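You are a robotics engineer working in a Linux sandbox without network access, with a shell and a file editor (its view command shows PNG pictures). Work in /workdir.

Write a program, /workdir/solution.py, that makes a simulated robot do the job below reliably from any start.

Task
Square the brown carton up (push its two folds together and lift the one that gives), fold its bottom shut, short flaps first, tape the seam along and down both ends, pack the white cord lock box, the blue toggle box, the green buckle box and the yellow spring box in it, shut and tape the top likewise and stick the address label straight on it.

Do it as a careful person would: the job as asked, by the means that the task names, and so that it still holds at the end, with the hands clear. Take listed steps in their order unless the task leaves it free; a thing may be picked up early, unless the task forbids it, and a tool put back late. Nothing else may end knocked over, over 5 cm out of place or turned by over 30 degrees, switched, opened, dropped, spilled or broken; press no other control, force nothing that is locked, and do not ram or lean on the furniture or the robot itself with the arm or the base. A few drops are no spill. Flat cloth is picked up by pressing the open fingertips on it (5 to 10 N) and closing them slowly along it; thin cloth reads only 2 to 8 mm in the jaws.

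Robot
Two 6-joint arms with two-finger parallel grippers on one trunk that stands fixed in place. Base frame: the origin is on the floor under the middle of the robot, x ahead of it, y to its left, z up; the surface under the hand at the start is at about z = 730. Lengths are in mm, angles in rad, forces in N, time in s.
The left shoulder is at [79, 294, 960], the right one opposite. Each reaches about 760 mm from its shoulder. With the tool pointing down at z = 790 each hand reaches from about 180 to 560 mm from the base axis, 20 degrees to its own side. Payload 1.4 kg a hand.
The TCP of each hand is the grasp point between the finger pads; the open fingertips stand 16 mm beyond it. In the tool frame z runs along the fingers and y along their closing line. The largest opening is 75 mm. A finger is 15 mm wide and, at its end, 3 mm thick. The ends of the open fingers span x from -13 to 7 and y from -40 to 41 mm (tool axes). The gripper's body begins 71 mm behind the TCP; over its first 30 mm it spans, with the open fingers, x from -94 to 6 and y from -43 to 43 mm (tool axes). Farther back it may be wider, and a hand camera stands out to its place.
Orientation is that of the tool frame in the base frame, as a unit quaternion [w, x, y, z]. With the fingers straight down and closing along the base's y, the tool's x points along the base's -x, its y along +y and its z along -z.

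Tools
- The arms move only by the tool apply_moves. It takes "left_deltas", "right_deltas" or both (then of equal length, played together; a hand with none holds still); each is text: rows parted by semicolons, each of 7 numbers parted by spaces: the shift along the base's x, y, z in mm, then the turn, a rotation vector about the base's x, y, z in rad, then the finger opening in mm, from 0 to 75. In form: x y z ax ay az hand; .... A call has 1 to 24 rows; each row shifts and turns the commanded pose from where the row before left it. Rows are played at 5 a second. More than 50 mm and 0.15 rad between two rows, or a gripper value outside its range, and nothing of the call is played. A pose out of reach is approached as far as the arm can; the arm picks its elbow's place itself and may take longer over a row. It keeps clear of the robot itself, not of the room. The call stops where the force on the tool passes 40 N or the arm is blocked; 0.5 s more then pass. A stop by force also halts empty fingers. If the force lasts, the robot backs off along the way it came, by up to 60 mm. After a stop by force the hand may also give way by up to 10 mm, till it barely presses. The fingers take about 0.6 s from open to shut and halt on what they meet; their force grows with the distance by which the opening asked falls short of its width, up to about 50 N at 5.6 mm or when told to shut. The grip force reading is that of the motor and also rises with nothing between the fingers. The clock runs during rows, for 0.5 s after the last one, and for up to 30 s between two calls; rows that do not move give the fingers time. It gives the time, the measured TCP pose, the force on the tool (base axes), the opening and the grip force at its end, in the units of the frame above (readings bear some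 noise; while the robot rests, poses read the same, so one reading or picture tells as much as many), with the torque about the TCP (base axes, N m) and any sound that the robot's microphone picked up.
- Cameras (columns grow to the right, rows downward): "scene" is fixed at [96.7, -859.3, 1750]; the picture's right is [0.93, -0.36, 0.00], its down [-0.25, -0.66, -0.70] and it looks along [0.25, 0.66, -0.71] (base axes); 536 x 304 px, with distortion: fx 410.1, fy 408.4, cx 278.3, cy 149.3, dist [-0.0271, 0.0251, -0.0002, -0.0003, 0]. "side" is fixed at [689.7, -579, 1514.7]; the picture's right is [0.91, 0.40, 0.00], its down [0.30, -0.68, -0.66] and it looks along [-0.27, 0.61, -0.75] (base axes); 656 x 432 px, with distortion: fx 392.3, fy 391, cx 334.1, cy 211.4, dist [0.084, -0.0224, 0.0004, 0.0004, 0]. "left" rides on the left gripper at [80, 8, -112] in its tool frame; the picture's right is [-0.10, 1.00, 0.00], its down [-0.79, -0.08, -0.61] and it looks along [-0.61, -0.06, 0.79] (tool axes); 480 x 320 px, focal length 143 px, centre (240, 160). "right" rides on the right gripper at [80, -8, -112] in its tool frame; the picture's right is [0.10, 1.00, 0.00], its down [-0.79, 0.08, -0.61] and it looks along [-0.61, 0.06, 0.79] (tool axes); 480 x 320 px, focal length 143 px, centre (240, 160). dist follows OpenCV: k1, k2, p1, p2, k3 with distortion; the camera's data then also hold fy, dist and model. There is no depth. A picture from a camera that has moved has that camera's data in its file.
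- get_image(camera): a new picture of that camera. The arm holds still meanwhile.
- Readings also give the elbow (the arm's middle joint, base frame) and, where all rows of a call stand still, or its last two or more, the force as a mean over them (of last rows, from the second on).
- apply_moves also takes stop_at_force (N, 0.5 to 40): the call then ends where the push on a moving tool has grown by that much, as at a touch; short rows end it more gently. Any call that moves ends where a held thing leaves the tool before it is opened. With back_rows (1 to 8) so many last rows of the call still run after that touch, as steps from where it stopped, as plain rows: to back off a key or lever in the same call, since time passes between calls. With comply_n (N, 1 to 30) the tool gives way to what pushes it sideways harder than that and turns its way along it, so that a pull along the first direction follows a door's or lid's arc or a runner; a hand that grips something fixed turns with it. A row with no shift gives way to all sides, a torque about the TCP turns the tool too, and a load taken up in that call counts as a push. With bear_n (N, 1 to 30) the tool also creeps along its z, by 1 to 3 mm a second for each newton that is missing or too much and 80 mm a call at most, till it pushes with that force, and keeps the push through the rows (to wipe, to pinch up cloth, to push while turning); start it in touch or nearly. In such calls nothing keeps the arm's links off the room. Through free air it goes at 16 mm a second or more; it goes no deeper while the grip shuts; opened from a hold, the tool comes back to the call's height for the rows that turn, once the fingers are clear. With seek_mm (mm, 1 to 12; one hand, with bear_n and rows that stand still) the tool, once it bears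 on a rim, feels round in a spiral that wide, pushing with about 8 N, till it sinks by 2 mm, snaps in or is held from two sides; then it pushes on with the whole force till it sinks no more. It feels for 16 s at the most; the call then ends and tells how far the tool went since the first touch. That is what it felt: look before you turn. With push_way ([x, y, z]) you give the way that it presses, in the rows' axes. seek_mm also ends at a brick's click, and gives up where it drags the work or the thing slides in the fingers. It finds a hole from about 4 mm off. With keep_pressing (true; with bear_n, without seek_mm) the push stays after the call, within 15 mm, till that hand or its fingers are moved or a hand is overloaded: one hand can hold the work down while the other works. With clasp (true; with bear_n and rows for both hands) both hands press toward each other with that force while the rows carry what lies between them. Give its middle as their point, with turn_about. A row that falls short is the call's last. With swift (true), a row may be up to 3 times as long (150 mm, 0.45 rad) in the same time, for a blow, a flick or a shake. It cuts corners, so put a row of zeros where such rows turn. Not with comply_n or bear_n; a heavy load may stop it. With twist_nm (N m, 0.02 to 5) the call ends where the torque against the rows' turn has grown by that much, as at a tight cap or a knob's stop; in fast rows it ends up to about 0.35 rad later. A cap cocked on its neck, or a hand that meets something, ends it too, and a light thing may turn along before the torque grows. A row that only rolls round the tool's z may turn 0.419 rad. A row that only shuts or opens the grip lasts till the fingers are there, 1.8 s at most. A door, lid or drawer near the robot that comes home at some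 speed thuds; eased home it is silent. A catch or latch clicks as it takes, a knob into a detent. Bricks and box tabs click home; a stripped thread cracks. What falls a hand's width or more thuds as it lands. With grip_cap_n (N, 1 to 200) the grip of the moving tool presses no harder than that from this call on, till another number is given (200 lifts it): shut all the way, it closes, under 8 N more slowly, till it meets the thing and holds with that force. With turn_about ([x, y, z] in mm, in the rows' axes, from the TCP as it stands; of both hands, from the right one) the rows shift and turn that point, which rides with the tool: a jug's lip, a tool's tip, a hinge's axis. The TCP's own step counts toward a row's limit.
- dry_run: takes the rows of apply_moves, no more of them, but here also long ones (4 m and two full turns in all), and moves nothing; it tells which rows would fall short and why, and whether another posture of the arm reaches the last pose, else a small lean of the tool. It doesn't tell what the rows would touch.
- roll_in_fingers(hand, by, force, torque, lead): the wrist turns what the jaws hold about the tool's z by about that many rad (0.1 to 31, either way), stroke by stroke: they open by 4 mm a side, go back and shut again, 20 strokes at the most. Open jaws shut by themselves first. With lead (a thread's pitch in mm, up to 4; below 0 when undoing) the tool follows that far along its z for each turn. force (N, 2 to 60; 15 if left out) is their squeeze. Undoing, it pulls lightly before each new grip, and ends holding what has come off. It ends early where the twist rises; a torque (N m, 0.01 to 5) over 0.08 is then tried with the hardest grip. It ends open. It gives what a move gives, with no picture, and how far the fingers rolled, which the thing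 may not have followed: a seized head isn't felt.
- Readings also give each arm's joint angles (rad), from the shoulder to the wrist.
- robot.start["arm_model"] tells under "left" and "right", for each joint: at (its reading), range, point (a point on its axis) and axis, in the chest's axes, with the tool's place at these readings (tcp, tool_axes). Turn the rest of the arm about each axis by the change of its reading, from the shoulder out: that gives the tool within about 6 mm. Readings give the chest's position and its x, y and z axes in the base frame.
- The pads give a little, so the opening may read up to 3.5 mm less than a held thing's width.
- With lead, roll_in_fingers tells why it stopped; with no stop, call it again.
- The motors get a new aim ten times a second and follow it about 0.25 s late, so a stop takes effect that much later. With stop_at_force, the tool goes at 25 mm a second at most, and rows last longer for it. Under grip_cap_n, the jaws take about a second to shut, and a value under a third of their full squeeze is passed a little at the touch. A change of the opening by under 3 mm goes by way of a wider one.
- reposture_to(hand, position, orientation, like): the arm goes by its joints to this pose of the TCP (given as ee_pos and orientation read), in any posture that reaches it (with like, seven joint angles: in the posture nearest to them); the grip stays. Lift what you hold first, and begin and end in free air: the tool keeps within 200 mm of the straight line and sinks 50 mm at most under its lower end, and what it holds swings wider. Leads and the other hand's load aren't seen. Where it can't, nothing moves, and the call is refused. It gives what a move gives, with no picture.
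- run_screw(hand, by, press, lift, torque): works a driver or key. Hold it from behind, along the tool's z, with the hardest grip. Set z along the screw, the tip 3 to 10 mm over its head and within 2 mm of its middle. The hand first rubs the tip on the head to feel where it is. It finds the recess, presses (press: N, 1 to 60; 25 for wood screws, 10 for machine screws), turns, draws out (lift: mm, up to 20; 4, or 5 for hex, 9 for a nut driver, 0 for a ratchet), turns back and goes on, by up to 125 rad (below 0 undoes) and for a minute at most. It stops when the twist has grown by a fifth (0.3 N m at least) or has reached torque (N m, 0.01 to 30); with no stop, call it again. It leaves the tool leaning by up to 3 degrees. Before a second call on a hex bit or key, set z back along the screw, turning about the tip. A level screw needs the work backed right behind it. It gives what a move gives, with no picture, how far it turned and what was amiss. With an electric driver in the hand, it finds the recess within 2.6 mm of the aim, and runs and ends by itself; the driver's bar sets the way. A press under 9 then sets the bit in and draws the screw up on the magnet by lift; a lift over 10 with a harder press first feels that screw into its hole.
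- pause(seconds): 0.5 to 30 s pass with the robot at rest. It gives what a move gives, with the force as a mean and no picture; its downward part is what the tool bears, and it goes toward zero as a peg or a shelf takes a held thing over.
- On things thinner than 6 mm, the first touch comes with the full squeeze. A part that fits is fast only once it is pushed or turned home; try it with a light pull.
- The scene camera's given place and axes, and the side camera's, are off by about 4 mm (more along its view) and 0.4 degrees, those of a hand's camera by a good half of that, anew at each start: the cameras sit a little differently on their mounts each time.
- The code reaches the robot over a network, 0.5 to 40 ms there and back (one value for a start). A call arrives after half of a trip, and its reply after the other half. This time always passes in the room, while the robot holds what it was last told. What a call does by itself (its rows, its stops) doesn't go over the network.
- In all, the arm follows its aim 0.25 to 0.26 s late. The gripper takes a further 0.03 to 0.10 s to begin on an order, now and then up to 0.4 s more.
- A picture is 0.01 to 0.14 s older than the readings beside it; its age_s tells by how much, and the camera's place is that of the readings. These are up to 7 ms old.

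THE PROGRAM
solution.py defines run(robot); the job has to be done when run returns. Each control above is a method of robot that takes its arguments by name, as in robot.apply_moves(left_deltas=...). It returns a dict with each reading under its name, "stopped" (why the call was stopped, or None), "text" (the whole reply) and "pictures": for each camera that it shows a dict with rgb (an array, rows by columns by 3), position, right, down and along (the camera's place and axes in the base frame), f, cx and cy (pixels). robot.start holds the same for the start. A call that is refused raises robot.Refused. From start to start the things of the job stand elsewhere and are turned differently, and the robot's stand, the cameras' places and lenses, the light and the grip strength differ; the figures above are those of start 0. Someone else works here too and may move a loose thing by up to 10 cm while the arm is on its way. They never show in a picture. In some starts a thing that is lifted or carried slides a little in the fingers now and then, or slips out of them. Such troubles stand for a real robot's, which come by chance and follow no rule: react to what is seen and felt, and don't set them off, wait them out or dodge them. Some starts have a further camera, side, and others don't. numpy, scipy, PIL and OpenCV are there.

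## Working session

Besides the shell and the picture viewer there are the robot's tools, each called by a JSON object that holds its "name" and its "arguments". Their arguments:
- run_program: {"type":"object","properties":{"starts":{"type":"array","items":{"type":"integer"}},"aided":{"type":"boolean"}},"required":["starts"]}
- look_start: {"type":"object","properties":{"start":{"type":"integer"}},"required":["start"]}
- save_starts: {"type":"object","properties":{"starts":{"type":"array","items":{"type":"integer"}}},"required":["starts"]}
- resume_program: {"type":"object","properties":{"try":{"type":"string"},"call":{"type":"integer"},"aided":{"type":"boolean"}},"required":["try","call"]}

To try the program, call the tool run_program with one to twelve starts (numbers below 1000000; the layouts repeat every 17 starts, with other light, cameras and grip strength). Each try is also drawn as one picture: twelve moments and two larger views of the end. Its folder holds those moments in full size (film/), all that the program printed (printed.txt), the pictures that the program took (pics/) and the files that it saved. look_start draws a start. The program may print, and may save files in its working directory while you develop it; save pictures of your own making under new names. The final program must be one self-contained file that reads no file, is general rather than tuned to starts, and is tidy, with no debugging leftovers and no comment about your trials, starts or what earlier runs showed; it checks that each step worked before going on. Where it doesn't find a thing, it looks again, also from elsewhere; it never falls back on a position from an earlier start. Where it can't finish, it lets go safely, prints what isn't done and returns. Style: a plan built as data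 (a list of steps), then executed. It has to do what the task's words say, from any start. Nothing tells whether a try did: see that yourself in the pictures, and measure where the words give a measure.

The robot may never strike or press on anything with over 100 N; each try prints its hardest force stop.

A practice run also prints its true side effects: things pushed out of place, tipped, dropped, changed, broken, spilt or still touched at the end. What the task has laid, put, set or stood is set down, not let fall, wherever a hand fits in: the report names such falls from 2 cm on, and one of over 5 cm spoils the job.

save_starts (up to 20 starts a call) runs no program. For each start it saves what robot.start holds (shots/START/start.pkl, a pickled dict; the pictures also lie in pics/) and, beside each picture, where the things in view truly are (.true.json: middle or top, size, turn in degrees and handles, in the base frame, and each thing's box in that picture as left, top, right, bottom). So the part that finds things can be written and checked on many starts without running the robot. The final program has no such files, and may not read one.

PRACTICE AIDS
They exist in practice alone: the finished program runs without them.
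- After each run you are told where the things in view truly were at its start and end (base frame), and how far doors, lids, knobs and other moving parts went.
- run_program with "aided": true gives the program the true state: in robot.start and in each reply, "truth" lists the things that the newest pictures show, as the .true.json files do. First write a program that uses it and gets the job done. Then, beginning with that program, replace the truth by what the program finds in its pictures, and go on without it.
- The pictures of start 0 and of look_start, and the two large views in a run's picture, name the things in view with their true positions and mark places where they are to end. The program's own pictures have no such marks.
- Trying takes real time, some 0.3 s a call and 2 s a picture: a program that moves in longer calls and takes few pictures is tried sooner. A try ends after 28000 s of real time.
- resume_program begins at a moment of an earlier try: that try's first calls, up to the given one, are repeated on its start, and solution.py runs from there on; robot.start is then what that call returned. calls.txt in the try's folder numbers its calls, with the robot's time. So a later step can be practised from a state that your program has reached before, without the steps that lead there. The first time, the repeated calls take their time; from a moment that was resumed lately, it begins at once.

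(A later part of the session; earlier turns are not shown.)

```bash
cd /workdir; cat src/a_base.py
```

```text
"""Erect, tape, pack, close and label a carton with two arms.

The job is the list PLAN at the end of this file. Every step looks at what it is
about to touch, picks hand poses that the arms can reach without hitting anything,
moves, and looks again to see that it worked.

Lengths are in mm, forces in N. Poses are 4 x 4 matrices in the base frame. Angles
are in degrees, except joint angles and rotation vectors, which are in radians.
"""
import collections
import contextlib
import copy
import functools
import itertools
import operator

import cv2
import numpy as np
from numpy.linalg import inv, norm
from scipy.sparse import csgraph
from scipy.spatial.transform import Rotation

X, Y, Z = np.eye(3)
HANDS = ("left", "right")
OTHER = {"left": "right", "right": "left"}
SIGN = {"left": -1, "right": 1}


class Trouble(Exception):
    """Something did not go as it should."""


class NoRoom(Trouble):
    """There is no place for a thing or a hand."""


class NoWay(Trouble):
    """An arm cannot get to a pose."""


# ---------------------------------------------------------------------------
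# Geometry
# ---------------------------------------------------------------------------

def vec(*values):
    return np.array(values, float)


def unit(v):
    return v / np.maximum(norm(v, axis=-1, keepdims=True), 1e-12)


def sin(angle):
    return np.sin(np.radians(angle))


def cos(angle):
    return np.cos(np.radians(angle))


def wrap(angle, period=360):
    return (angle + period / 2) % period - period / 2


def heading(angle):
    return vec(cos(angle), sin(angle), 0)


def azimuth(v):
    return np.degrees(np.arctan2(v[..., 1], v[..., 0]))


def shift(x=0, y=0, z=0):
    """Translation; the arguments may be arrays."""
    offset = np.stack(np.broadcast_arrays(x, y, z), -1)
    pose = np.zeros(offset.shape[:-1] + (4, 4)) + np.eye(4)
    pose[..., :3, 3] = offset
    return pose


def turn(axis, angle):
    """Rotation about "x", "y" or "z"; the angle may be an array."""
    i, j = {"x": (1, 2), "y": (2, 0), "z": (0, 1)}[axis]
    pose = np.zeros(np.shape(angle) + (4, 4)) + np.eye(4)
    pose[..., i, i] = pose[..., j, j] = cos(angle)
    pose[..., j, i] = sin(angle)
    pose[..., i, j] = -pose[..., j, i]
    return pose


def spot(x, y, z, yaw):
    return shift(x, y, z) @ turn("z", yaw)


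def twist(six):
    """Pose made of a shift and a rotation vector."""
    pose = shift(*six[:3])
    pose[:3, :3] = Rotation.from_rotvec(six[3:6]).as_matrix()
    return pose


def rotation_vector(matrix):
    return Rotation.from_matrix(matrix[..., :3, :3]).as_rotvec()


def origin(pose):
    return pose[..., :3, 3]


def yaw_of(pose):
    return azimuth(pose[..., :3, 0])


def carry(pose, points):
    """Points (..., n, 3) given in a frame, expressed outside it."""
    return points @ np.swapaxes(pose[..., :3, :3], -1, -2) + pose[..., None, :3, 3]


def point_of(pose, x=0, y=0, z=0):
    return pose[..., :3, :3] @ vec(x, y, z) + origin(pose)


def moved(pose, offset):
    return shift(*np.moveaxis(np.asarray(offset, float), -1, 0)) @ pose


def blend(a, b, share):
    """The pose that lies this share of the way from a to b."""
    step = inv(a) @ b
    return a @ twist(share * np.r_[origin(step), rotation_vector(step)])


def apart(a, b):
    """Distance and angle between two poses."""
    step = inv(a) @ b
    return norm(origin(step)), np.degrees(norm(rotation_vector(step)))


def pointing(direction, lean, roll=0):
    """Tool orientation: fingers down, then swung by lean toward an azimuth."""
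    return turn("z", direction) @ turn("y", 180 - np.asarray(lean)) @ turn("z", roll)


def combinations(*values):
    """All combinations of the given values, as one flat array for each."""
    return [grid.ravel().astype(float) for grid in np.meshgrid(*values, indexing="ij")]


def block(low, high, pose=np.eye(4)):
    """A cuboid between two corners, as (pose of its middle, half sizes)."""
    low, high = vec(*low), vec(*high)
    return pose @ shift(*(low + high) / 2), abs(high - low) / 2


def padded(blocks, margin):
    return [(pose, half + margin) for pose, half in blocks]


def disc(middle, radius, low, high):
    """An upright cylinder, made of cuboids."""
    long, wide = radius, radius * sin(7.5)
    return [block((-long, -wide, low), (long, wide, high), spot(*middle, a)) for a in range(0, 180, 15)]


def ring(half_x, half_y, z, count=5):
    """Points round a level rectangle."""
    x, y = combinations(*[np.linspace(-1, 1, count)] * 2)
    return np.c_[half_x * x, half_y * y, z + 0 * x][np.maximum(abs(x), abs(y)) == 1]


@functools.lru_cache(None)
def cuboid_edges(half):
    pairs = []
    for k in np.flatnonzero(np.array(half) > 4):
        count = min(round(half[k] / 7), 24)
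        points = np.roll(combinations((2 * np.arange(count) + 1) / count - 1, (-1, 1), (-1, 1)), k, 0).T * half
        pairs.append(np.stack([points, points + np.eye(3)[k]], 1))
    return np.concatenate(pairs)


def edge_points(blocks):
    """Points along the edges of cuboids, each paired with the point 1 mm farther along."""
    return np.concatenate([carry(pose, cuboid_edges(tuple(half))) for pose, half in blocks])


def free_length(eye, rays, blocks):
    """How far unit rays get before they meet one of the cuboids."""
    length = np.full(len(rays), np.inf)
    for pose, half in blocks:
        start, way = (eye - origin(pose)) @ pose[:3, :3], pose[:3, :3].T @ rays.T + 1e-9
        a, b = (half - start)[:, None] / way, (-half - start)[:, None] / way
        enter, leave = np.minimum(a, b).max(0), np.maximum(a, b).min(0)
        length = np.where((0 < enter) & (enter < leave), np.minimum(length, enter), length)
    return length


def block_distance(points, blocks):
    """Signed distance from each point to the nearest of the cuboids."""
    flat = points.reshape(-1, 3).T.astype(np.float32)
    nearest = np.full(flat.shape[1], 1e3, np.float32)
    for pose, half in blocks:
        back = inv(pose).astype(np.float32)
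        beyond = abs(back[:3, :3] @ flat + back[:3, 3:]) - half[:, None].astype(np.float32)
        outside = np.sqrt((np.maximum(beyond, 0) ** 2).sum(0))
        nearest = np.minimum(nearest, outside + np.minimum(beyond.max(0), 0))
    return nearest.reshape(points.shape[:-1])


def ball_distance(a, b):
    """Least gap between two sets of balls, each given as (..., n, [x, y, z, radius])."""
    p, q = a[..., :3], b[..., :3]
    squared = (p * p).sum(-1)[..., None] + (q * q).sum(-1)[..., None, :] \
        - 2 * p @ np.swapaxes(q, -1, -2)
    return (np.sqrt(abs(squared)) - a[..., 3:] - b[..., None, :, 3]).min((-1, -2))


def carry_balls(pose, balls):
    centres = carry(pose, balls[..., :3])
    return np.concatenate([centres, np.zeros_like(centres[..., :1]) + balls[..., 3:]], -1)
```

```bash
cd /workdir && cat src/b_arm.py src/c_things.py
```

```text
# ---------------------------------------------------------------------------
# The arms: kinematics, softness and bulk
# ---------------------------------------------------------------------------

ARM_BASE = {"left": shift(60, 300, 960), "right": shift(60, -300, 960)}
LINKS = np.array([[0, 0, 0], [20, 0, 0], [0, 0, 264], [-60, 0, 245], [0, 0, 74], [0, 0, 0]], float)
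JOINT_AXES = "zyyyxz"
WRIST_TO_TCP = vec(44, 0, 166.4)
JOINT_LOW = vec(-2.52, -1.48, 0.09, -1.48, 0.09, -2.0)
JOINT_HIGH = vec(2.96, 2.0, 2.99, 1.48, 3.05, 2.0)
STIFFNESS = vec(80, 80, 80, 10, 10, 10)                 # N m / rad, of the motors
FLEX = vec(0.6, 0.55, 0.65, 5.5, 9.9, 8.0) * 1e-3       # rad / N m, not in the readings
PLAY = vec(0, 0, 0, 1.5, 1.4, 1.3) * 1e-3               # rad, taken up under load
SWING_PLAY = 2.65e-3                                    # rad that the first joint trails
DRAG = vec(5, 10, 10, 8.5, 9, 8) * 1e-3                 # rad that friction holds back
SLACK, SLACK_PER_NEWTON = 22, 4.8                       # mm that the tool may trail its command
TIP = 16                                                # fingertips beyond the TCP
TIP_CORNERS = np.array([[x, y, TIP] for x in (-11, 5) for y in (-3, 3)], float)
SHUT_FINGERS = np.array([[x, side * np.interp(z, (-42, -15, TIP), (20, 8, 3)), z]
                         for z in range(TIP, -41, -4) for side in (-1, 1)
                         for x in (6, np.interp(z, (-40, 0, TIP), (-58, -18, -12)))])
OPEN = 75

# The bulk of an arm as balls: x, y, z, radius.
LINK_BALLS = {
    1: [[0, 0, z, 42] for z in (0, 66, 132, 198, 264)],
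    2: [[-35, 0, 15, 44]] + [[-60, 0, z, 37] for z in (50, 100, 150, 200)],
    3: [[0, 0, 0, 40], [0, 0, 38, 34], [0, 0, 74, 35], [-45, 0, 74, 35], [-72, 0, 74, 35]],
}
PALM_BALLS = ([[x, y, -80, 19] for x in (-76, -44, -10) for y in (-26, 26)]
              + [[-44, 0, -105, 32], [-44, 0, -135, 32], [-78, 0, -100, 18], [-8, 0, -72, 18]]
              + [[x, 0, -124, 9] for x in (0, 20, 40, 60)] + [[86, 0, -122, 22]])
FINGER_BALLS = ([[x, 17, -62, 17] for x in (-80, -56, -32, -7)]
                + [[x, 9, -40, 13] for x in (-52, -28, -4)]
                + [[x, 5, -20, 9] for x in (-30, -15, 0)]
                + [[x, 3, -3, 6] for x in (-15, 1)] + [[x, 1.5, 12, 4] for x in (-8, 2)])
BODY_BALLS = sum(map(len, LINK_BALLS.values())) + len(PALM_BALLS) + 2 * (len(FINGER_BALLS) - 4)

# Where the tool is to be, its opening, and the force that it is to exert at a point of its own.
Aim = collections.namedtuple("Aim", "pose gap force at", defaults=(0, np.zeros(3), vec(0, 0, TIP)))


def hand_balls(gap):
    """The balls of a hand in the tool frame; the fingertips come last."""
    fingers = [[x, side * (y + gap / 2), z, r] for x, y, z, r in FINGER_BALLS for side in (-1, 1)]
    return np.array(PALM_BALLS + fingers, float)


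class Arm:
    def __init__(self, hand):
        self.hand = hand
        self.signs = np.where([1, 0, 0, 0, 1, 1], SIGN[hand], 1)
        self.base = ARM_BASE[hand]          # where the arm truly stands
        self.offset = np.zeros(6)           # true joint angles less their readings
        self.mount = None                   # the camera in the tool frame
        self.reading = None
        self.command = None                 # the pose that the robot was last told
        self.sure = False                   # whether that pose is known exactly
        self.lead = np.zeros(6)             # how far the command runs ahead, against friction
        self.aim = Aim(None, OPEN)
        self.held = None                    # a Thing whose pose is in the tool frame

    def frames(self, q):
        """The frames of the six links and of the tool."""
        angles = np.degrees(q - vec(0, 0, 0, 0, np.pi / 2, 0)) * self.signs
        frames = [self.base]
        for k, axis in enumerate(JOINT_AXES):
            link = turn(axis, angles[..., k])
            link[..., :3, 3] = LINKS[k]
            frames.append(frames[-1] @ link)
        return frames[1:] + [frames[-1] @ shift(*WRIST_TO_TCP)]

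    def tool(self, q):
        return self.frames(q)[-1]

    def told(self, q):
        """The pose that the robot, with its own model, takes these joint angles for."""
        q = np.clip(q, JOINT_LOW + 0.005, JOINT_HIGH - 0.005)
        return ARM_BASE[self.hand] @ inv(self.base) @ self.tool(q)

    def solve(self, pose):
        """Joint angles for tool poses, and how far (rad) they are from any limit."""
        pose = inv(self.base) @ pose
        wrist = point_of(pose, *-WRIST_TO_TCP)
        swing = azimuth(wrist)
        local = turn("z", -swing) @ pose
        pitch = (np.arctan2(local[..., 0, 2], local[..., 2, 2]) + 0.5) % (2 * np.pi) - 0.5
        out = norm(wrist[..., :2], axis=-1) - LINKS[1, 0] - LINKS[4, 2] * np.sin(pitch)
        up = wrist[..., 2] - LINKS[4, 2] * np.cos(pitch)
        span, upper, fore = np.hypot(out, up), norm(LINKS[2]), norm(LINKS[3])
        bend = np.arccos(np.clip((span ** 2 - upper ** 2 - fore ** 2) / (2 * upper * fore), -1, 1))
        shoulder = np.arctan2(out, up) - np.arctan2(fore * np.sin(bend), upper + fore * np.cos(bend))
        elbow = bend - np.arctan2(LINKS[3, 0], LINKS[3, 2])
        q = self.signs * np.stack([np.radians(swing), shoulder, elbow, pitch - shoulder - elbow,
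                                   -np.arcsin(np.clip(local[..., 1, 2], -1, 1)),
                                   np.arctan2(local[..., 1, 0], local[..., 1, 1])], -1)
        q[..., 4] += np.pi / 2
        spare = np.minimum(q - self.offset - JOINT_LOW, JOINT_HIGH - q + self.offset).min(-1)
        return q, np.minimum(spare, (upper + fore - span - 6) / 200)

    def torques(self, frames, point, force, joints=6):
        """Torques (N m) that a force at a point of the arm puts on its first joints."""
        axes = np.stack([frames[k][..., :3, "xyz".index(a)] for k, a in enumerate(JOINT_AXES)], -2)
        levers = point[..., None, :] - np.stack([origin(frame) for frame in frames[:6]], -2)
        moments = np.cross(levers, force[..., None, :])
        return (axes * moments).sum(-1) * self.signs * (np.arange(6) < joints) / 1000

    def load(self, frames, aim):
        """Torques from the push and from what the hand holds."""
        torque = self.torques(frames, point_of(frames[6], *aim.at), -aim.force)
        if self.held:
            middle = point_of(frames[6] @ self.held.pose, *self.held.middle)
            torque = torque + self.torques(frames, middle, -self.held.weight * Z)
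        return torque

    def give(self, frames, load=0):
        """How far the joints give beyond their readings, under weight and load."""
        torque = (load + self.torques(frames, point_of(frames[6], -40, 0, -100), -9 * Z)
                  + self.torques(frames, origin(frames[3]), -10 * Z, 3)
                  + self.torques(frames, origin(frames[2]), -12 * Z, 2))
        return FLEX * torque + PLAY * np.tanh(torque / 0.03)

    def angles(self):
        """The true joint angles."""
        q = self.reading + self.offset
        frames = self.frames(q)
        q[0] -= SWING_PLAY * np.clip(2 * self.lead[0] / DRAG[0], -1, 1)
        return q + self.give(frames, self.load(frames, self.aim))

    def pose(self):
        return self.tool(self.angles())

    def hardest(self, poses, way, at=TIP * Z):
        """The hardest push in a direction at which the robot does not yet report a blocked arm."""
        q = self.solve(poses)[0]
        frames = self.frames(q)
        yielded = self.tool(q + self.torques(frames, point_of(frames[6], *at), way) / STIFFNESS)
        return SLACK / np.maximum(norm(origin(yielded - frames[6]), axis=-1) - SLACK_PER_NEWTON, 0.5)

    def settings(self, aim):
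        """For an aim: what the joints will read, and what they must be told."""
        q = self.solve(aim.pose)[0]
        frames = self.frames(q)
        load = self.load(frames, aim)
        reading = q - self.offset - self.give(frames, load)
        return reading, reading - load / STIFFNESS

    def balls(self, q, gap, held=None):
        """The bulk of the arm, the hand and what it holds, in this order."""
        frames = self.frames(q)
        parts = [carry_balls(frames[k], np.array(balls, float)) for k, balls in LINK_BALLS.items()]
        parts.append(carry_balls(frames[6], hand_balls(gap)))
        if held:
            parts.append(carry_balls(frames[6] @ held.pose, held.balls))
        return np.concatenate(parts, -2)


# ---------------------------------------------------------------------------
# The things of the job, as the program knows them
# ---------------------------------------------------------------------------

TABLE = 730
TABLE_HALF, TABLE_EDGE = (355, 528), 25
ROBOT_BODY = [block((-80, -425, 820), (182, 425, 893)), block((-68, -33, 893), (-2, 33, 1700)),
              block((-25, -75, 0), (125, 75, 820))]

CARD = 3.5
HALF_LENGTH, HALF_WIDTH = 110, 75           # inside the carton
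LONG_HINGE, SHORT_HINGE = 45.5, 42          # creases, from the carton's middle
FLAP = 76
END, TOP = HALF_LENGTH + CARD, LONG_HINGE + CARD / 2
SHORT_SIDES, LONG_SIDES = (0, 2), (1, 3)    # side k of the carton faces 90 k degrees

BOX_HALF = vec(47.5, 25, 18)
BOXES = ("white cord lock box", "blue toggle box", "green buckle box", "yellow spring box")

ROLLER, ROLLER_RADIUS = vec(141, -51, 0), 12.5
ROLL, ROLL_RADIUS = vec(36, 8, 0), 54
HANDLE_END = vec(-128, -18, -9)
LABEL_HALF, FEEDER_HEIGHT = vec(57, 38, 0.3), 75

# Colours as logarithms of red / green, blue / green and of the brightness against the table's.
PALETTE = {"table": (-0.18, 0.14, -0.1), "card": (0.18, -0.3, -0.2), "tape": (0.34, -0.62, -0.15),
           "red": (0.85, -0.1, -0.7), "yellow": (0.08, -0.62, 0.2), "green": (-0.32, -0.24, 0),
           "blue": (-0.34, 0.27, 0), "white": (0, -0.02, 0.5), "grey": (0.01, -0.04, -0.1),
           "dark": (-0.04, 0.04, -0.65), "floor": (0.35, -0.04, -0.4)}
CARTON_COLOURS = ("card", "tape")
NOT_TABLE = tuple(colour for colour in PALETTE if colour not in ("table", "blue"))


class Thing:
    """A rigid thing, described in its own frame.

    shape: cuboids to keep clear of. balls: its bulk when carried. patches: (colours, cuboids)
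    whose outlines show in a picture. marks: (colours, points) by which it is searched for.
    """

    def __init__(self, pose, shape, balls=(), weight=0, middle=(0, 0, 0), patches=(), marks=()):
        self.pose, self.shape, self.patches, self.own_marks = pose, shape, patches, marks
        self.balls, self.weight, self.middle = np.array(balls, float), weight, vec(*middle)

    def looks(self):
        return [(colours, [(self.pose @ pose, half) for pose, half in blocks])
                for colours, blocks in self.patches]

    def marks(self):
        return [(colours, carry(self.pose, points)) for colours, points in self.own_marks]

    def spread(self):
        """How far each of the values of varied may go, for a thing that rests on the table."""
        upright = abs(self.pose[2, :3]).round()
        return np.r_[40 * (1 - upright), 0.3 * upright]

    def varied(self, values):
        return self.at(self.pose @ twist(values))

    def variants(self):
        """Other states in which the thing may be found."""
        return []

    def tidied(self):
        """The same thing, described in the usual one of the ways that its symmetry allows."""
        return self

    def blocks(self):
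        return [(self.pose @ pose, half) for pose, half in self.shape]

    def points(self, spacing=30):
        """Points spread through the thing."""
        grids = [combinations(*(np.linspace(-h, h, int(2 * h / spacing) + 2) for h in half))
                 for _, half in self.blocks()]
        return np.vstack([carry(pose, np.transpose(grid)) for (pose, _), grid in zip(self.blocks(), grids)])

    def at(self, pose, **changes):
        """A copy that stands elsewhere."""
        twin = copy.copy(self)
        vars(twin).update(changes, pose=pose)
        return twin


class Carton(Thing):
    """x runs along the seam and z along the creases between the walls.

    skew is 0 when it is square and -90 when it lies flat. flaps[0] are the four
    flaps at the +z end and flaps[1] the others, each 0 when straight and 90 when shut.
    ends names these two ends, and taped tells down which walls their tape runs.
    """

    def __init__(self, pose, skew):
        super().__init__(pose, [], weight=1)
        self.skew, self.flaps, self.ends = skew, np.zeros((2, 4)), ("top", "bottom")
        self.taped = np.zeros((2, 4), bool)

    def wall(self, side):
        """Frame in the middle of a wall, x pointing outward."""
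        facing, lean = self.pose @ turn("z", 180 * (side // 2)), turn("z", -self.skew)
        if side in SHORT_SIDES:
            return facing @ shift(HALF_LENGTH) @ lean @ shift(CARD / 2)
        return facing @ shift(*point_of(lean, y=HALF_WIDTH)) @ turn("z", 90) @ shift(CARD / 2)

    def flap(self, side, angle, end=0):
        """Frame in the middle of a flap's crease: z along the flap, x out of its outer face."""
        height = SHORT_HINGE if side in SHORT_SIDES else LONG_HINGE
        return self.wall(side) @ turn("x", 180 * end) @ shift(z=height) @ turn("y", -angle)

    def blocks(self):
        plates = []
        for side in range(4):
            short = side in SHORT_SIDES
            wide, high = (HALF_WIDTH, SHORT_HINGE) if short else (HALF_LENGTH, LONG_HINGE)
            plates.append((self.wall(side), vec(CARD / 2, wide, high)))
            for end in np.flatnonzero(~np.isnan(self.flaps[:, side])):
                plates.append((self.flap(side, self.flaps[end, side], end) @ shift(z=FLAP / 2),
                               vec(CARD / 2, wide - (3.5 if short else 2), FLAP / 2)))
        return plates

    def looks(self):
        return [(CARTON_COLOURS, self.blocks())]

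    def marks(self):
        corners = np.transpose(combinations((0,), (-0.9, 0.9), (-0.8, 0.8)))
        return [(CARTON_COLOURS, np.vstack([carry(pose, corners * half) for pose, half in self.blocks()]))]

    def lies(self):
        return abs(self.pose[2, 2]) < 0.5

    def upper_end(self):
        return None if self.lies() else self.ends[0]

    def spread(self):
        skew, flap = (0, 0) if self.skew < -87 else (15, 3) if self.lies() else (3, 10)
        return np.r_[super().spread(), skew, flap * (self.flaps[0] < 85)]

    def varied(self, values):
        twin = self.at(self.pose @ twist(values)).folded(dict(enumerate(self.flaps[0] + values[7:])))
        skew = self.skew + values[6]
        return twin.opened(skew + 90) if self.lies() else twin.at(twin.pose, skew=skew)

    def variants(self):
        tipped = [rested(self.at(self.pose @ turn("x", tumble))).tidied() for tumble in (-90, 90) if self.skew > -30]
        if self.lies():
            return tipped + [self.opened(angle) for angle in (2, 22, 45, 70, 90, 110) if self.flaps.max() < 40]
        return tipped + [self.folded({side: angle}) for side in range(4) for angle in (0, 26, 53, 90)
                         if abs(angle - self.flaps[0, side]) > 15 and not self.taped[0].any()]

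    def folded(self, changes):
        """A copy with some of the upper flaps at other angles, or left out (nan)."""
        flaps = self.flaps.copy()
        for side, angle in changes.items():
            flaps[0, side] = angle
        return self.at(self.pose, flaps=flaps)

    def folding(self, side):
        """The carton with all the space that a flap sweeps as it is shut, and a little more."""
        own = self.at(np.eye(4))
        swept = [block((-10, -HALF_LENGTH - 4, 0), (10, HALF_LENGTH + 4, FLAP + 6), own.flap(side, angle))
                 for angle in (20, 40, 60, 80)]
        return Thing(self.pose, own.blocks() + swept)

    def shut(self):
        return self.folded(dict.fromkeys(range(4), 90))

    def opened(self, angle):
        """A copy, lying on wall 3 as this one does, with the short walls raised to an angle."""
        twin = self.at(self.pose, skew=angle - 90)
        return twin.at(self.wall(3) @ inv(twin.wall(3)) @ twin.pose)

    def tidied(self):
        """The same carton, described so that z does not point down nor x to the right."""
        if self.pose[2, 2] < -0.5:
            flipped = np.ix_((1, 0), (0, 3, 2, 1))
            return self.at(self.pose @ turn("x", 180), skew=-self.skew, ends=self.ends[::-1],
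                           flaps=self.flaps[flipped], taped=self.taped[flipped]).tidied()
        if self.pose[2, 2] > 0.5 and self.pose[1, 0] < 0:
            return self.at(self.pose @ turn("z", 180), flaps=np.roll(self.flaps, 2, 1), taped=np.roll(self.taped, 2, 1))
        return self


def rested(thing, above=0):
    """The thing lowered or raised till it stands on the table."""
    lowest = min(origin(pose)[2] - abs(pose[2, :3]) @ half for pose, half in thing.blocks())
    return thing.at(moved(thing.pose, (TABLE + above - lowest) * Z))


def fallen(thing):
    """The thing as it would lie on the table under where it is."""
    return rested(thing.at(spot(*origin(thing.pose), yaw_of(thing.pose))))


def make_flat_carton():
    return rested(Carton(turn("x", 90), 0).opened(2))


def make_box(colour):
    shape, sticker = [block(-BOX_HALF, BOX_HALF)], [block((-39, -18, 17.5), (39, 18, 18))]
    patches = [((colour, "white", "grey"), shape)]
    marks = [((colour,), ring(43, 21, 18)), ((colour, "white"), ring(28, 10, 18))]
    if colour == "white":
        marks.append((("table",), ring(70, 48, 18)))
    else:
        patches.append((("white",), sticker))
        marks.append(((colour,), np.transpose(combinations((-47, 47), (-16, 0, 16), (0, 18)))))
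    balls = [[x, y, 0, 19] for x in (-32, -11, 11, 32) for y in (-9, 9)]
    return rested(Thing(np.eye(4), shape, balls, 1, patches=patches, marks=marks))


def make_gun():
    """x runs from the handle to the head, z is up when it lies on the table."""
    handle = block((-154, -28, -15), (-26, -9, 15))
    shape = [block((-155, -29, -17), (-20, -5, 17)), block((-20, -48, -29), (92, 64, 29)),
             block((80, -65, -29), (155, -15, 29))]
    balls = ([[x, -17, 0, 19] for x in (-140, -115, -90, -65, -40)]
             + [[*(ROLL + 28 * heading(a)), 33] for a in range(0, 360, 60)]
             + [[x, y, z, 16] for x, y in ((100, -35), (122, -36), (140, -50)) for z in (-14, 14)])
    red = ("red", "floor")
    tape = (disc(ROLL, ROLL_RADIUS, -24, 24) + disc(ROLLER, ROLLER_RADIUS, -24, 24)[::2]
            + [block((0, -0.5, -24), (100, 0.5, 24), spot(84, 32.7, 0, -62.8))])
    patches = [(red, [handle]), (CARTON_COLOURS, tape), (red, disc(ROLL, 38.2, 23, 24))]
    circle = np.array([heading(a) for a in range(0, 360, 30)])
    marks = [(red, ring(50, 0, 18) + vec(-93, -18, 0)), (red, ROLL + 25 * circle + 18 * Z),
             (CARTON_COLOURS, ROLL + 46 * circle + 18 * Z)]
    return rested(Thing(np.eye(4), shape, balls, 4.5, (22, 0, 0), patches, marks))


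def make_label():
    """The label as it lies on the feeder, from which it sticks out toward -x."""
    shape = [block(-LABEL_HALF, LABEL_HALF)]
    balls = [[x, y, 0, 8] for x in (-50, -25, 0, 25, 50) for y in (-32, 0, 32)]
    rim = ring(72, 49, 0, 7)
    return Thing(shift(z=TABLE + FEEDER_HEIGHT), shape, balls, patches=[(("white",), shape)],
                 marks=[(("white",), ring(50, 31, 0)), (("dark",), rim[rim[:, 0] > -10])])


def make_feeder(label_pose):
    return Thing(label_pose, [block((-32, -58, -FEEDER_HEIGHT), (84, 58, -1))])


def make_stand():
    """The instruction card; the frame is on the table under the middle of its lower edge."""
    card = [block((0, -210, 0), (2, 210, 304), turn("y", 30))]
    face, around = carry(turn("y", 30), np.transpose(combinations((0,), range(-195, 196, 65), (20, 70, 150)))), \
        ring(30, 235, 0, 7)
    return Thing(shift(z=TABLE), [block((0, -212, 0), (195, 212, 6)), block((-4, -212, 0), (20, 212, 312), turn("y", 30))],
                 patches=[(("white", "grey"), card)],
                 marks=[(("white", "grey", "card", "tape"), face), (("table",), around[around[:, 0] < 30])])


def make_table():
    """The frame is in the middle of the top, x pointing to its far edge."""
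    x, y = TABLE_HALF
    return Thing(shift(z=TABLE), [block((-x, -y, -40), (x, y, 0))],
                 patches=[(("table", "blue"), [block((-x, -y, -TABLE_EDGE), (x, y, 0))])],
                 marks=[(("table",), ring(x - 35, y - 35, 0, 12)), (NOT_TABLE, ring(x + 35, y + 35, 0, 12))])


def make_room(table_pose):
    """The walls behind and left of the table, and the sideboard on its right."""
    x, y = TABLE_HALF
    return Thing(table_pose, [block((-1000, y + 20, -700), (x, y + 300, 900)),
                              block((x, -y, -700), (x + 300, y, 900)),
                              block((200 - x, -y - 400, -700), (x, -y - 30, 320))])
```

```bash
cd /workdir && cat src/d_motion.py
```

```text
# ---------------------------------------------------------------------------
# Moving the arms
# ---------------------------------------------------------------------------

FAST, STEADY, SLOW = 38, 16, 8              # mm a row
ROOM = 22                                   # clearance on the way
LEVERS = vec(400, 400, 350, 260, 220, 160)  # mm a radian, to weigh the joints


class Mover:
    """The robot together with what it knows of the things around it."""

    def __init__(self, robot):
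        self.robot, self.things = robot, {}
        self.arms = {hand: Arm(hand) for hand in HANDS}
        self.ignored = ()                   # things that planning takes as cleared away
        self.unknown = []                   # cuboids in which things may stand that are not yet found
        self.whim = 0                       # how far choices of poses may stray from the best
        self.random = np.random.default_rng(0)
        self.note(robot.start)
        for hand in HANDS:
            self.restart(hand)

    def note(self, reply):
        self.reply = {key: value for key, value in reply.items() if key != "pictures"}
        for hand, arm in self.arms.items():
            arm.reading = np.delete(np.array(reply[hand + "_joint angles"], float), 2)

    def opening(self, hand):
        return float(self.reply[hand + "_finger_gap"])

    def read_pose(self, hand):
        pose = shift(*self.reply[hand + "_ee_pos"])
        pose[:3, :3] = Rotation.from_quat(np.roll(self.reply[hand + "_orientation"], -1)).as_matrix()
        return pose

    def restart(self, hand):
        """Go on from where the arm has come to rest."""
        arm = self.arms[hand]
        arm.command, arm.sure, arm.lead = self.read_pose(hand), False, np.zeros(6)
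        arm.aim = Aim(None, arm.aim.gap)
        arm.aim = Aim(arm.pose(), arm.aim.gap)

    def anchor(self, hand):
        """Make the robot's commanded pose equal to the one kept here."""
        arm = self.arms[hand]
        quaternion = np.roll(Rotation.from_matrix(arm.command[:3, :3]).as_quat(), 1)
        try:
            self.note(self.robot.reposture_to(hand=hand, position=origin(arm.command).tolist(),
                                              orientation=quaternion.tolist(),
                                              like=list(self.reply[hand + "_joint angles"])))
            arm.sure = not self.reply["stopped"]
        except self.robot.Refused:
            arm.sure = False

    def wait(self, seconds):
        self.note(self.robot.pause(seconds=seconds))

    def send(self, commands):
        """Play lists of (commanded pose, opening), one list for each hand that moves."""
        rows = {hand: [] for hand in commands}
        for step in zip(*commands.values()):
            changes = {}
            for hand, (pose, gap) in zip(commands, step):
                before, self.arms[hand].command = self.arms[hand].command, pose
                changes[hand] = np.r_[origin(pose) - origin(before),
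                                      rotation_vector(pose @ inv(before)), gap]
            parts = int(max(max(norm(c[:3]) / 49, norm(c[3:6]) / 0.148) for c in changes.values())) + 1
            for hand, c in changes.items():
                rows[hand] += [" ".join(f"{v:.6f}" for v in (*c[:6] / parts, c[6]))] * parts
        for first in range(0, max(map(len, rows.values())), 24):
            self.note(self.robot.apply_moves(
                **{hand + "_deltas": "; ".join(rows[hand][first:first + 24]) for hand in rows}))
            if self.reply["stopped"] or "out of reach" in self.reply["text"]:
                for hand in rows:
                    self.restart(hand)
                raise Trouble(f"the arm stopped ({self.reply['stopped'] or 'out of reach'})")

    def move(self, paths, speed=STEADY, dwell=0):
        """Move the hands in step along straight lines through their lists of aims."""
        commands = {hand: [] for hand in paths}
        for k in range(max(map(len, paths.values()))):
            goals = {hand: self.bearable(hand, aims[min(k, len(aims) - 1)]) for hand, aims in paths.items()}
            rows = max(self.rows_needed(hand, goal, speed) for hand, goal in goals.items())
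            for hand, goal in goals.items():
                arm = self.arms[hand]
                start, before = arm.aim, arm.settings(arm.aim)[0]
                at = goal.at if goal.force.any() else start.at
                for share in np.arange(1, rows + 1) / rows:
                    force = start.force + share * (goal.force - start.force)
                    reading, told = arm.settings(Aim(blend(start.pose, goal.pose, share), 0, force, at))
                    arm.lead = np.clip(arm.lead + 2 * (reading - before), -DRAG, DRAG)
                    before = reading
                    commands[hand].append((arm.told(told + arm.lead), goal.gap))
                arm.aim = goal
        self.send({hand: rows + rows[-1:] * dwell for hand, rows in commands.items()})

    def bearable(self, hand, aim):
        """The aim, with no harder a push than the empty hand can give."""
        arm, way = self.arms[hand], unit(aim.force)
        most = np.inf if arm.held else arm.hardest(aim.pose, way, aim.at)
        return aim._replace(force=way * min(norm(aim.force), most))

    def rows_needed(self, hand, goal, speed):
        start = self.arms[hand].aim
        distance, angle = apart(start.pose, goal.pose)
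        return int(max(distance / speed, angle / (2 + speed / 7), norm(goal.force - start.force) / 2.5)) + 1

    def lag(self, hand):
        """From the working point of a hand to where it is meant to be."""
        arm = self.arms[hand]
        return point_of(arm.aim.pose, *arm.aim.at) - point_of(arm.pose(), *arm.aim.at)

    def settle(self, hand, tolerance=1.0):
        """Trim away what friction has left of the way to the aim. Only in free air."""
        arm = self.arms[hand]
        wanted, told = arm.settings(arm.aim)
        for _ in range(3):
            if norm(self.lag(hand)) < tolerance:
                return
            miss = wanted - arm.reading
            back = (miss * arm.lead < 0) & (abs(miss) * LEVERS > tolerance / 2)
            arm.lead = np.where(back, 0.7 * DRAG * np.sign(miss), arm.lead + miss)
            self.send({hand: [(arm.told(told + arm.lead), arm.aim.gap)] * 2})

    def steer(self, hand, aims, trim=np.zeros(3)):
        """Move a hand that bears on a surface, and keep it on its course. Gives the last trim."""
        for aim in aims:
            self.move({hand: [aim._replace(pose=moved(aim.pose, trim))]}, 6, dwell=1)
            miss, normal = self.lag(hand) - trim, unit(aim.force)
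            if norm(miss) > 25:
                raise Trouble(f"the {hand} hand has left its course")
            trim = trim + 0.7 * (miss - normal * (miss @ normal))
            self.peek("steer")
        return trim

    def grip(self, hand, gap):
        self.move({hand: [self.arms[hand].aim._replace(gap=gap)]}, dwell=4)

    def nudge(self, offsets, speed=STEADY):
        """Shift the hands, leaving off any push."""
        self.move({hand: [Aim(moved(self.arms[hand].aim.pose, offset), self.arms[hand].aim.gap)]
                   for hand, offset in offsets.items()}, speed)

    # -- Keeping clear -------------------------------------------------------

    def obstacles(self, skip=()):
        return ROBOT_BODY + self.unknown + [b for name, thing in self.things.items()
                                            if name not in skip + self.ignored for b in thing.blocks()]

    def standing_balls(self, hand):
        arm = self.arms[hand]
        return arm.balls(arm.angles(), self.opening(hand), arm.held)

    def route(self, hand, start, goal, gap):
        """Joint angles from start to goal that keep clear of everything (a lazy road map)."""
        arm, blocks, other = self.arms[hand], self.obstacles(), self.standing_balls(OTHER[hand])

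        def room(q):
            balls = arm.balls(q, gap, arm.held)
            to_other = norm(balls[..., None, :3] - other[:, :3], axis=-1) - other[:, 3]
            return balls[..., :3], np.minimum(block_distance(balls[..., :3], blocks),
                                              to_other.min(-1)) - balls[..., 3]

        ends = [room(start), room(goal)]

        def free(q):
            centres, clearance = room(q)
            need = ROOM
            for end_centres, end_clearance in ends:
                need = np.minimum(need, end_clearance - 2 + 0.12 * norm(centres - end_centres, axis=-1))
            return (clearance >= need).all(-1) & (abs(arm.solve(arm.tool(q))[0] - q) < 0.01).all(-1)

        def line(a, b):
            return np.linspace(a, b, int(norm((b - a) * LEVERS) / 15) + 2)

        if free(line(start, goal)).all():
            return [start, goal]
        for count in (120, 400):
            nodes = self.stepping_stones(hand, start, goal, count)
            nodes = np.vstack([start, goal, nodes[free(nodes)]])
            cost = norm((nodes[:, None] - nodes) * LEVERS, axis=-1)
            cost = cost * (1 + cost / 1000) + 30
            proven = set()
            for _ in range(2 * count):
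                before = csgraph.dijkstra(cost, indices=1, return_predecessors=True)[1]
                if before[0] < 0:
                    break
                path = [0]
                while path[-1] != 1:
                    path.append(before[path[-1]])
                for a, b in zip(path, path[1:]):
                    if (a, b) in proven or free(line(nodes[a], nodes[b])).all():
                        proven.add((a, b))
                    else:
                        cost[a, b] = cost[b, a] = 0
                if proven.issuperset(zip(path, path[1:])):
                    return list(nodes[path])
        raise NoWay(f"no free way for the {hand} arm")

    def stepping_stones(self, hand, start, goal, count):
        """Postures near the two ends and above the way between them."""
        arm = self.arms[hand]
        share = np.clip(self.random.uniform(-0.5, 1.5, (count, 1)), 0, 1)
        size = self.random.uniform(0.1, 1, (count, 1))
        q = start + share * (goal - start) + 0.35 * size ** 2 * self.random.normal(size=(count, 6))
        poses = arm.tool(q) @ shift(z=-self.random.uniform(0, 80, count) * size[:, 0])
        offsets = size * (self.random.normal(size=(count, 3)) * 90 * size + 200 * Z)
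        q, spare = arm.solve(moved(poses, offsets))
        return np.clip(q, JOINT_LOW + 0.1, JOINT_HIGH - 0.1)[(spare > -0.6) & (q[:, 2] > 0.7)]

    def travel(self, hand, pose, gap=None):
        """Bring a hand to a pose in free air, round whatever is in the way."""
        arm = self.arms[hand]
        gap = arm.aim.gap if gap is None else gap
        goal, spare = arm.solve(pose)
        if spare < 0:
            raise NoWay(f"the {hand} arm does not reach")
        narrow = min(gap, arm.aim.gap)
        corners = self.route(hand, arm.solve(arm.aim.pose)[0], goal, self.opening(hand) if arm.held else narrow)
        stride = 22 if arm.held else 34
        path = [corners[0]] * 2 * (narrow < arm.aim.gap)
        for a, b in zip(corners, corners[1:]):
            path += list(np.linspace(a, b, int(norm((b - a) * LEVERS) / stride) + 2)[1:])
        self.move({hand: [Aim(p, narrow) for p in arm.tool(np.array(path))] + [Aim(pose, gap)]}, 50,
                  dwell=2 * (narrow < gap))
        if not arm.sure:
            self.anchor(hand)

    def merit(self, hand, poses, gap, near=(), skip=(), held=None, beside=None, margin=0):
        """How well tool poses (candidates, moments) can be taken up, in mm of room to spare.

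        near: for each moment, the things that the fingertips work on; the rest of the hand
        only has to miss those, by the margin. beside: balls of the other arm. Above 0 a candidate will do.
        """
        arm = self.arms[hand]
        q, spare = arm.solve(poses)
        score = np.minimum(120 * (spare.min(-1) - 0.04), 30)
        fit = (score > 0) & (abs(np.diff(q, axis=1)) < 2).all((1, 2))
        score[~fit] -= 100
        if not fit.any():
            return score
        balls = arm.balls(q[fit], gap, held)[..., 1:, :]
        room = (block_distance(balls[..., :3], self.obstacles(skip)) - balls[..., 3]).min((1, 2)) - 4
        if beside is not None:
            room = np.minimum(room, ball_distance(balls, beside).min(-1) - 2)
        body = balls[..., :BODY_BALLS - 1, :]
        for k, things in enumerate(near):
            blocks = [b for thing in things for b in thing.blocks()]
            gaps = block_distance(body[:, k, :, :3], blocks) - body[:, k, :, 3]
            room = np.minimum(room, np.interp(gaps.min(-1) - margin, (-12, -2, 6), (-80, 19, 30)))
        score[fit] = np.minimum(score[fit], room)
        return score
```

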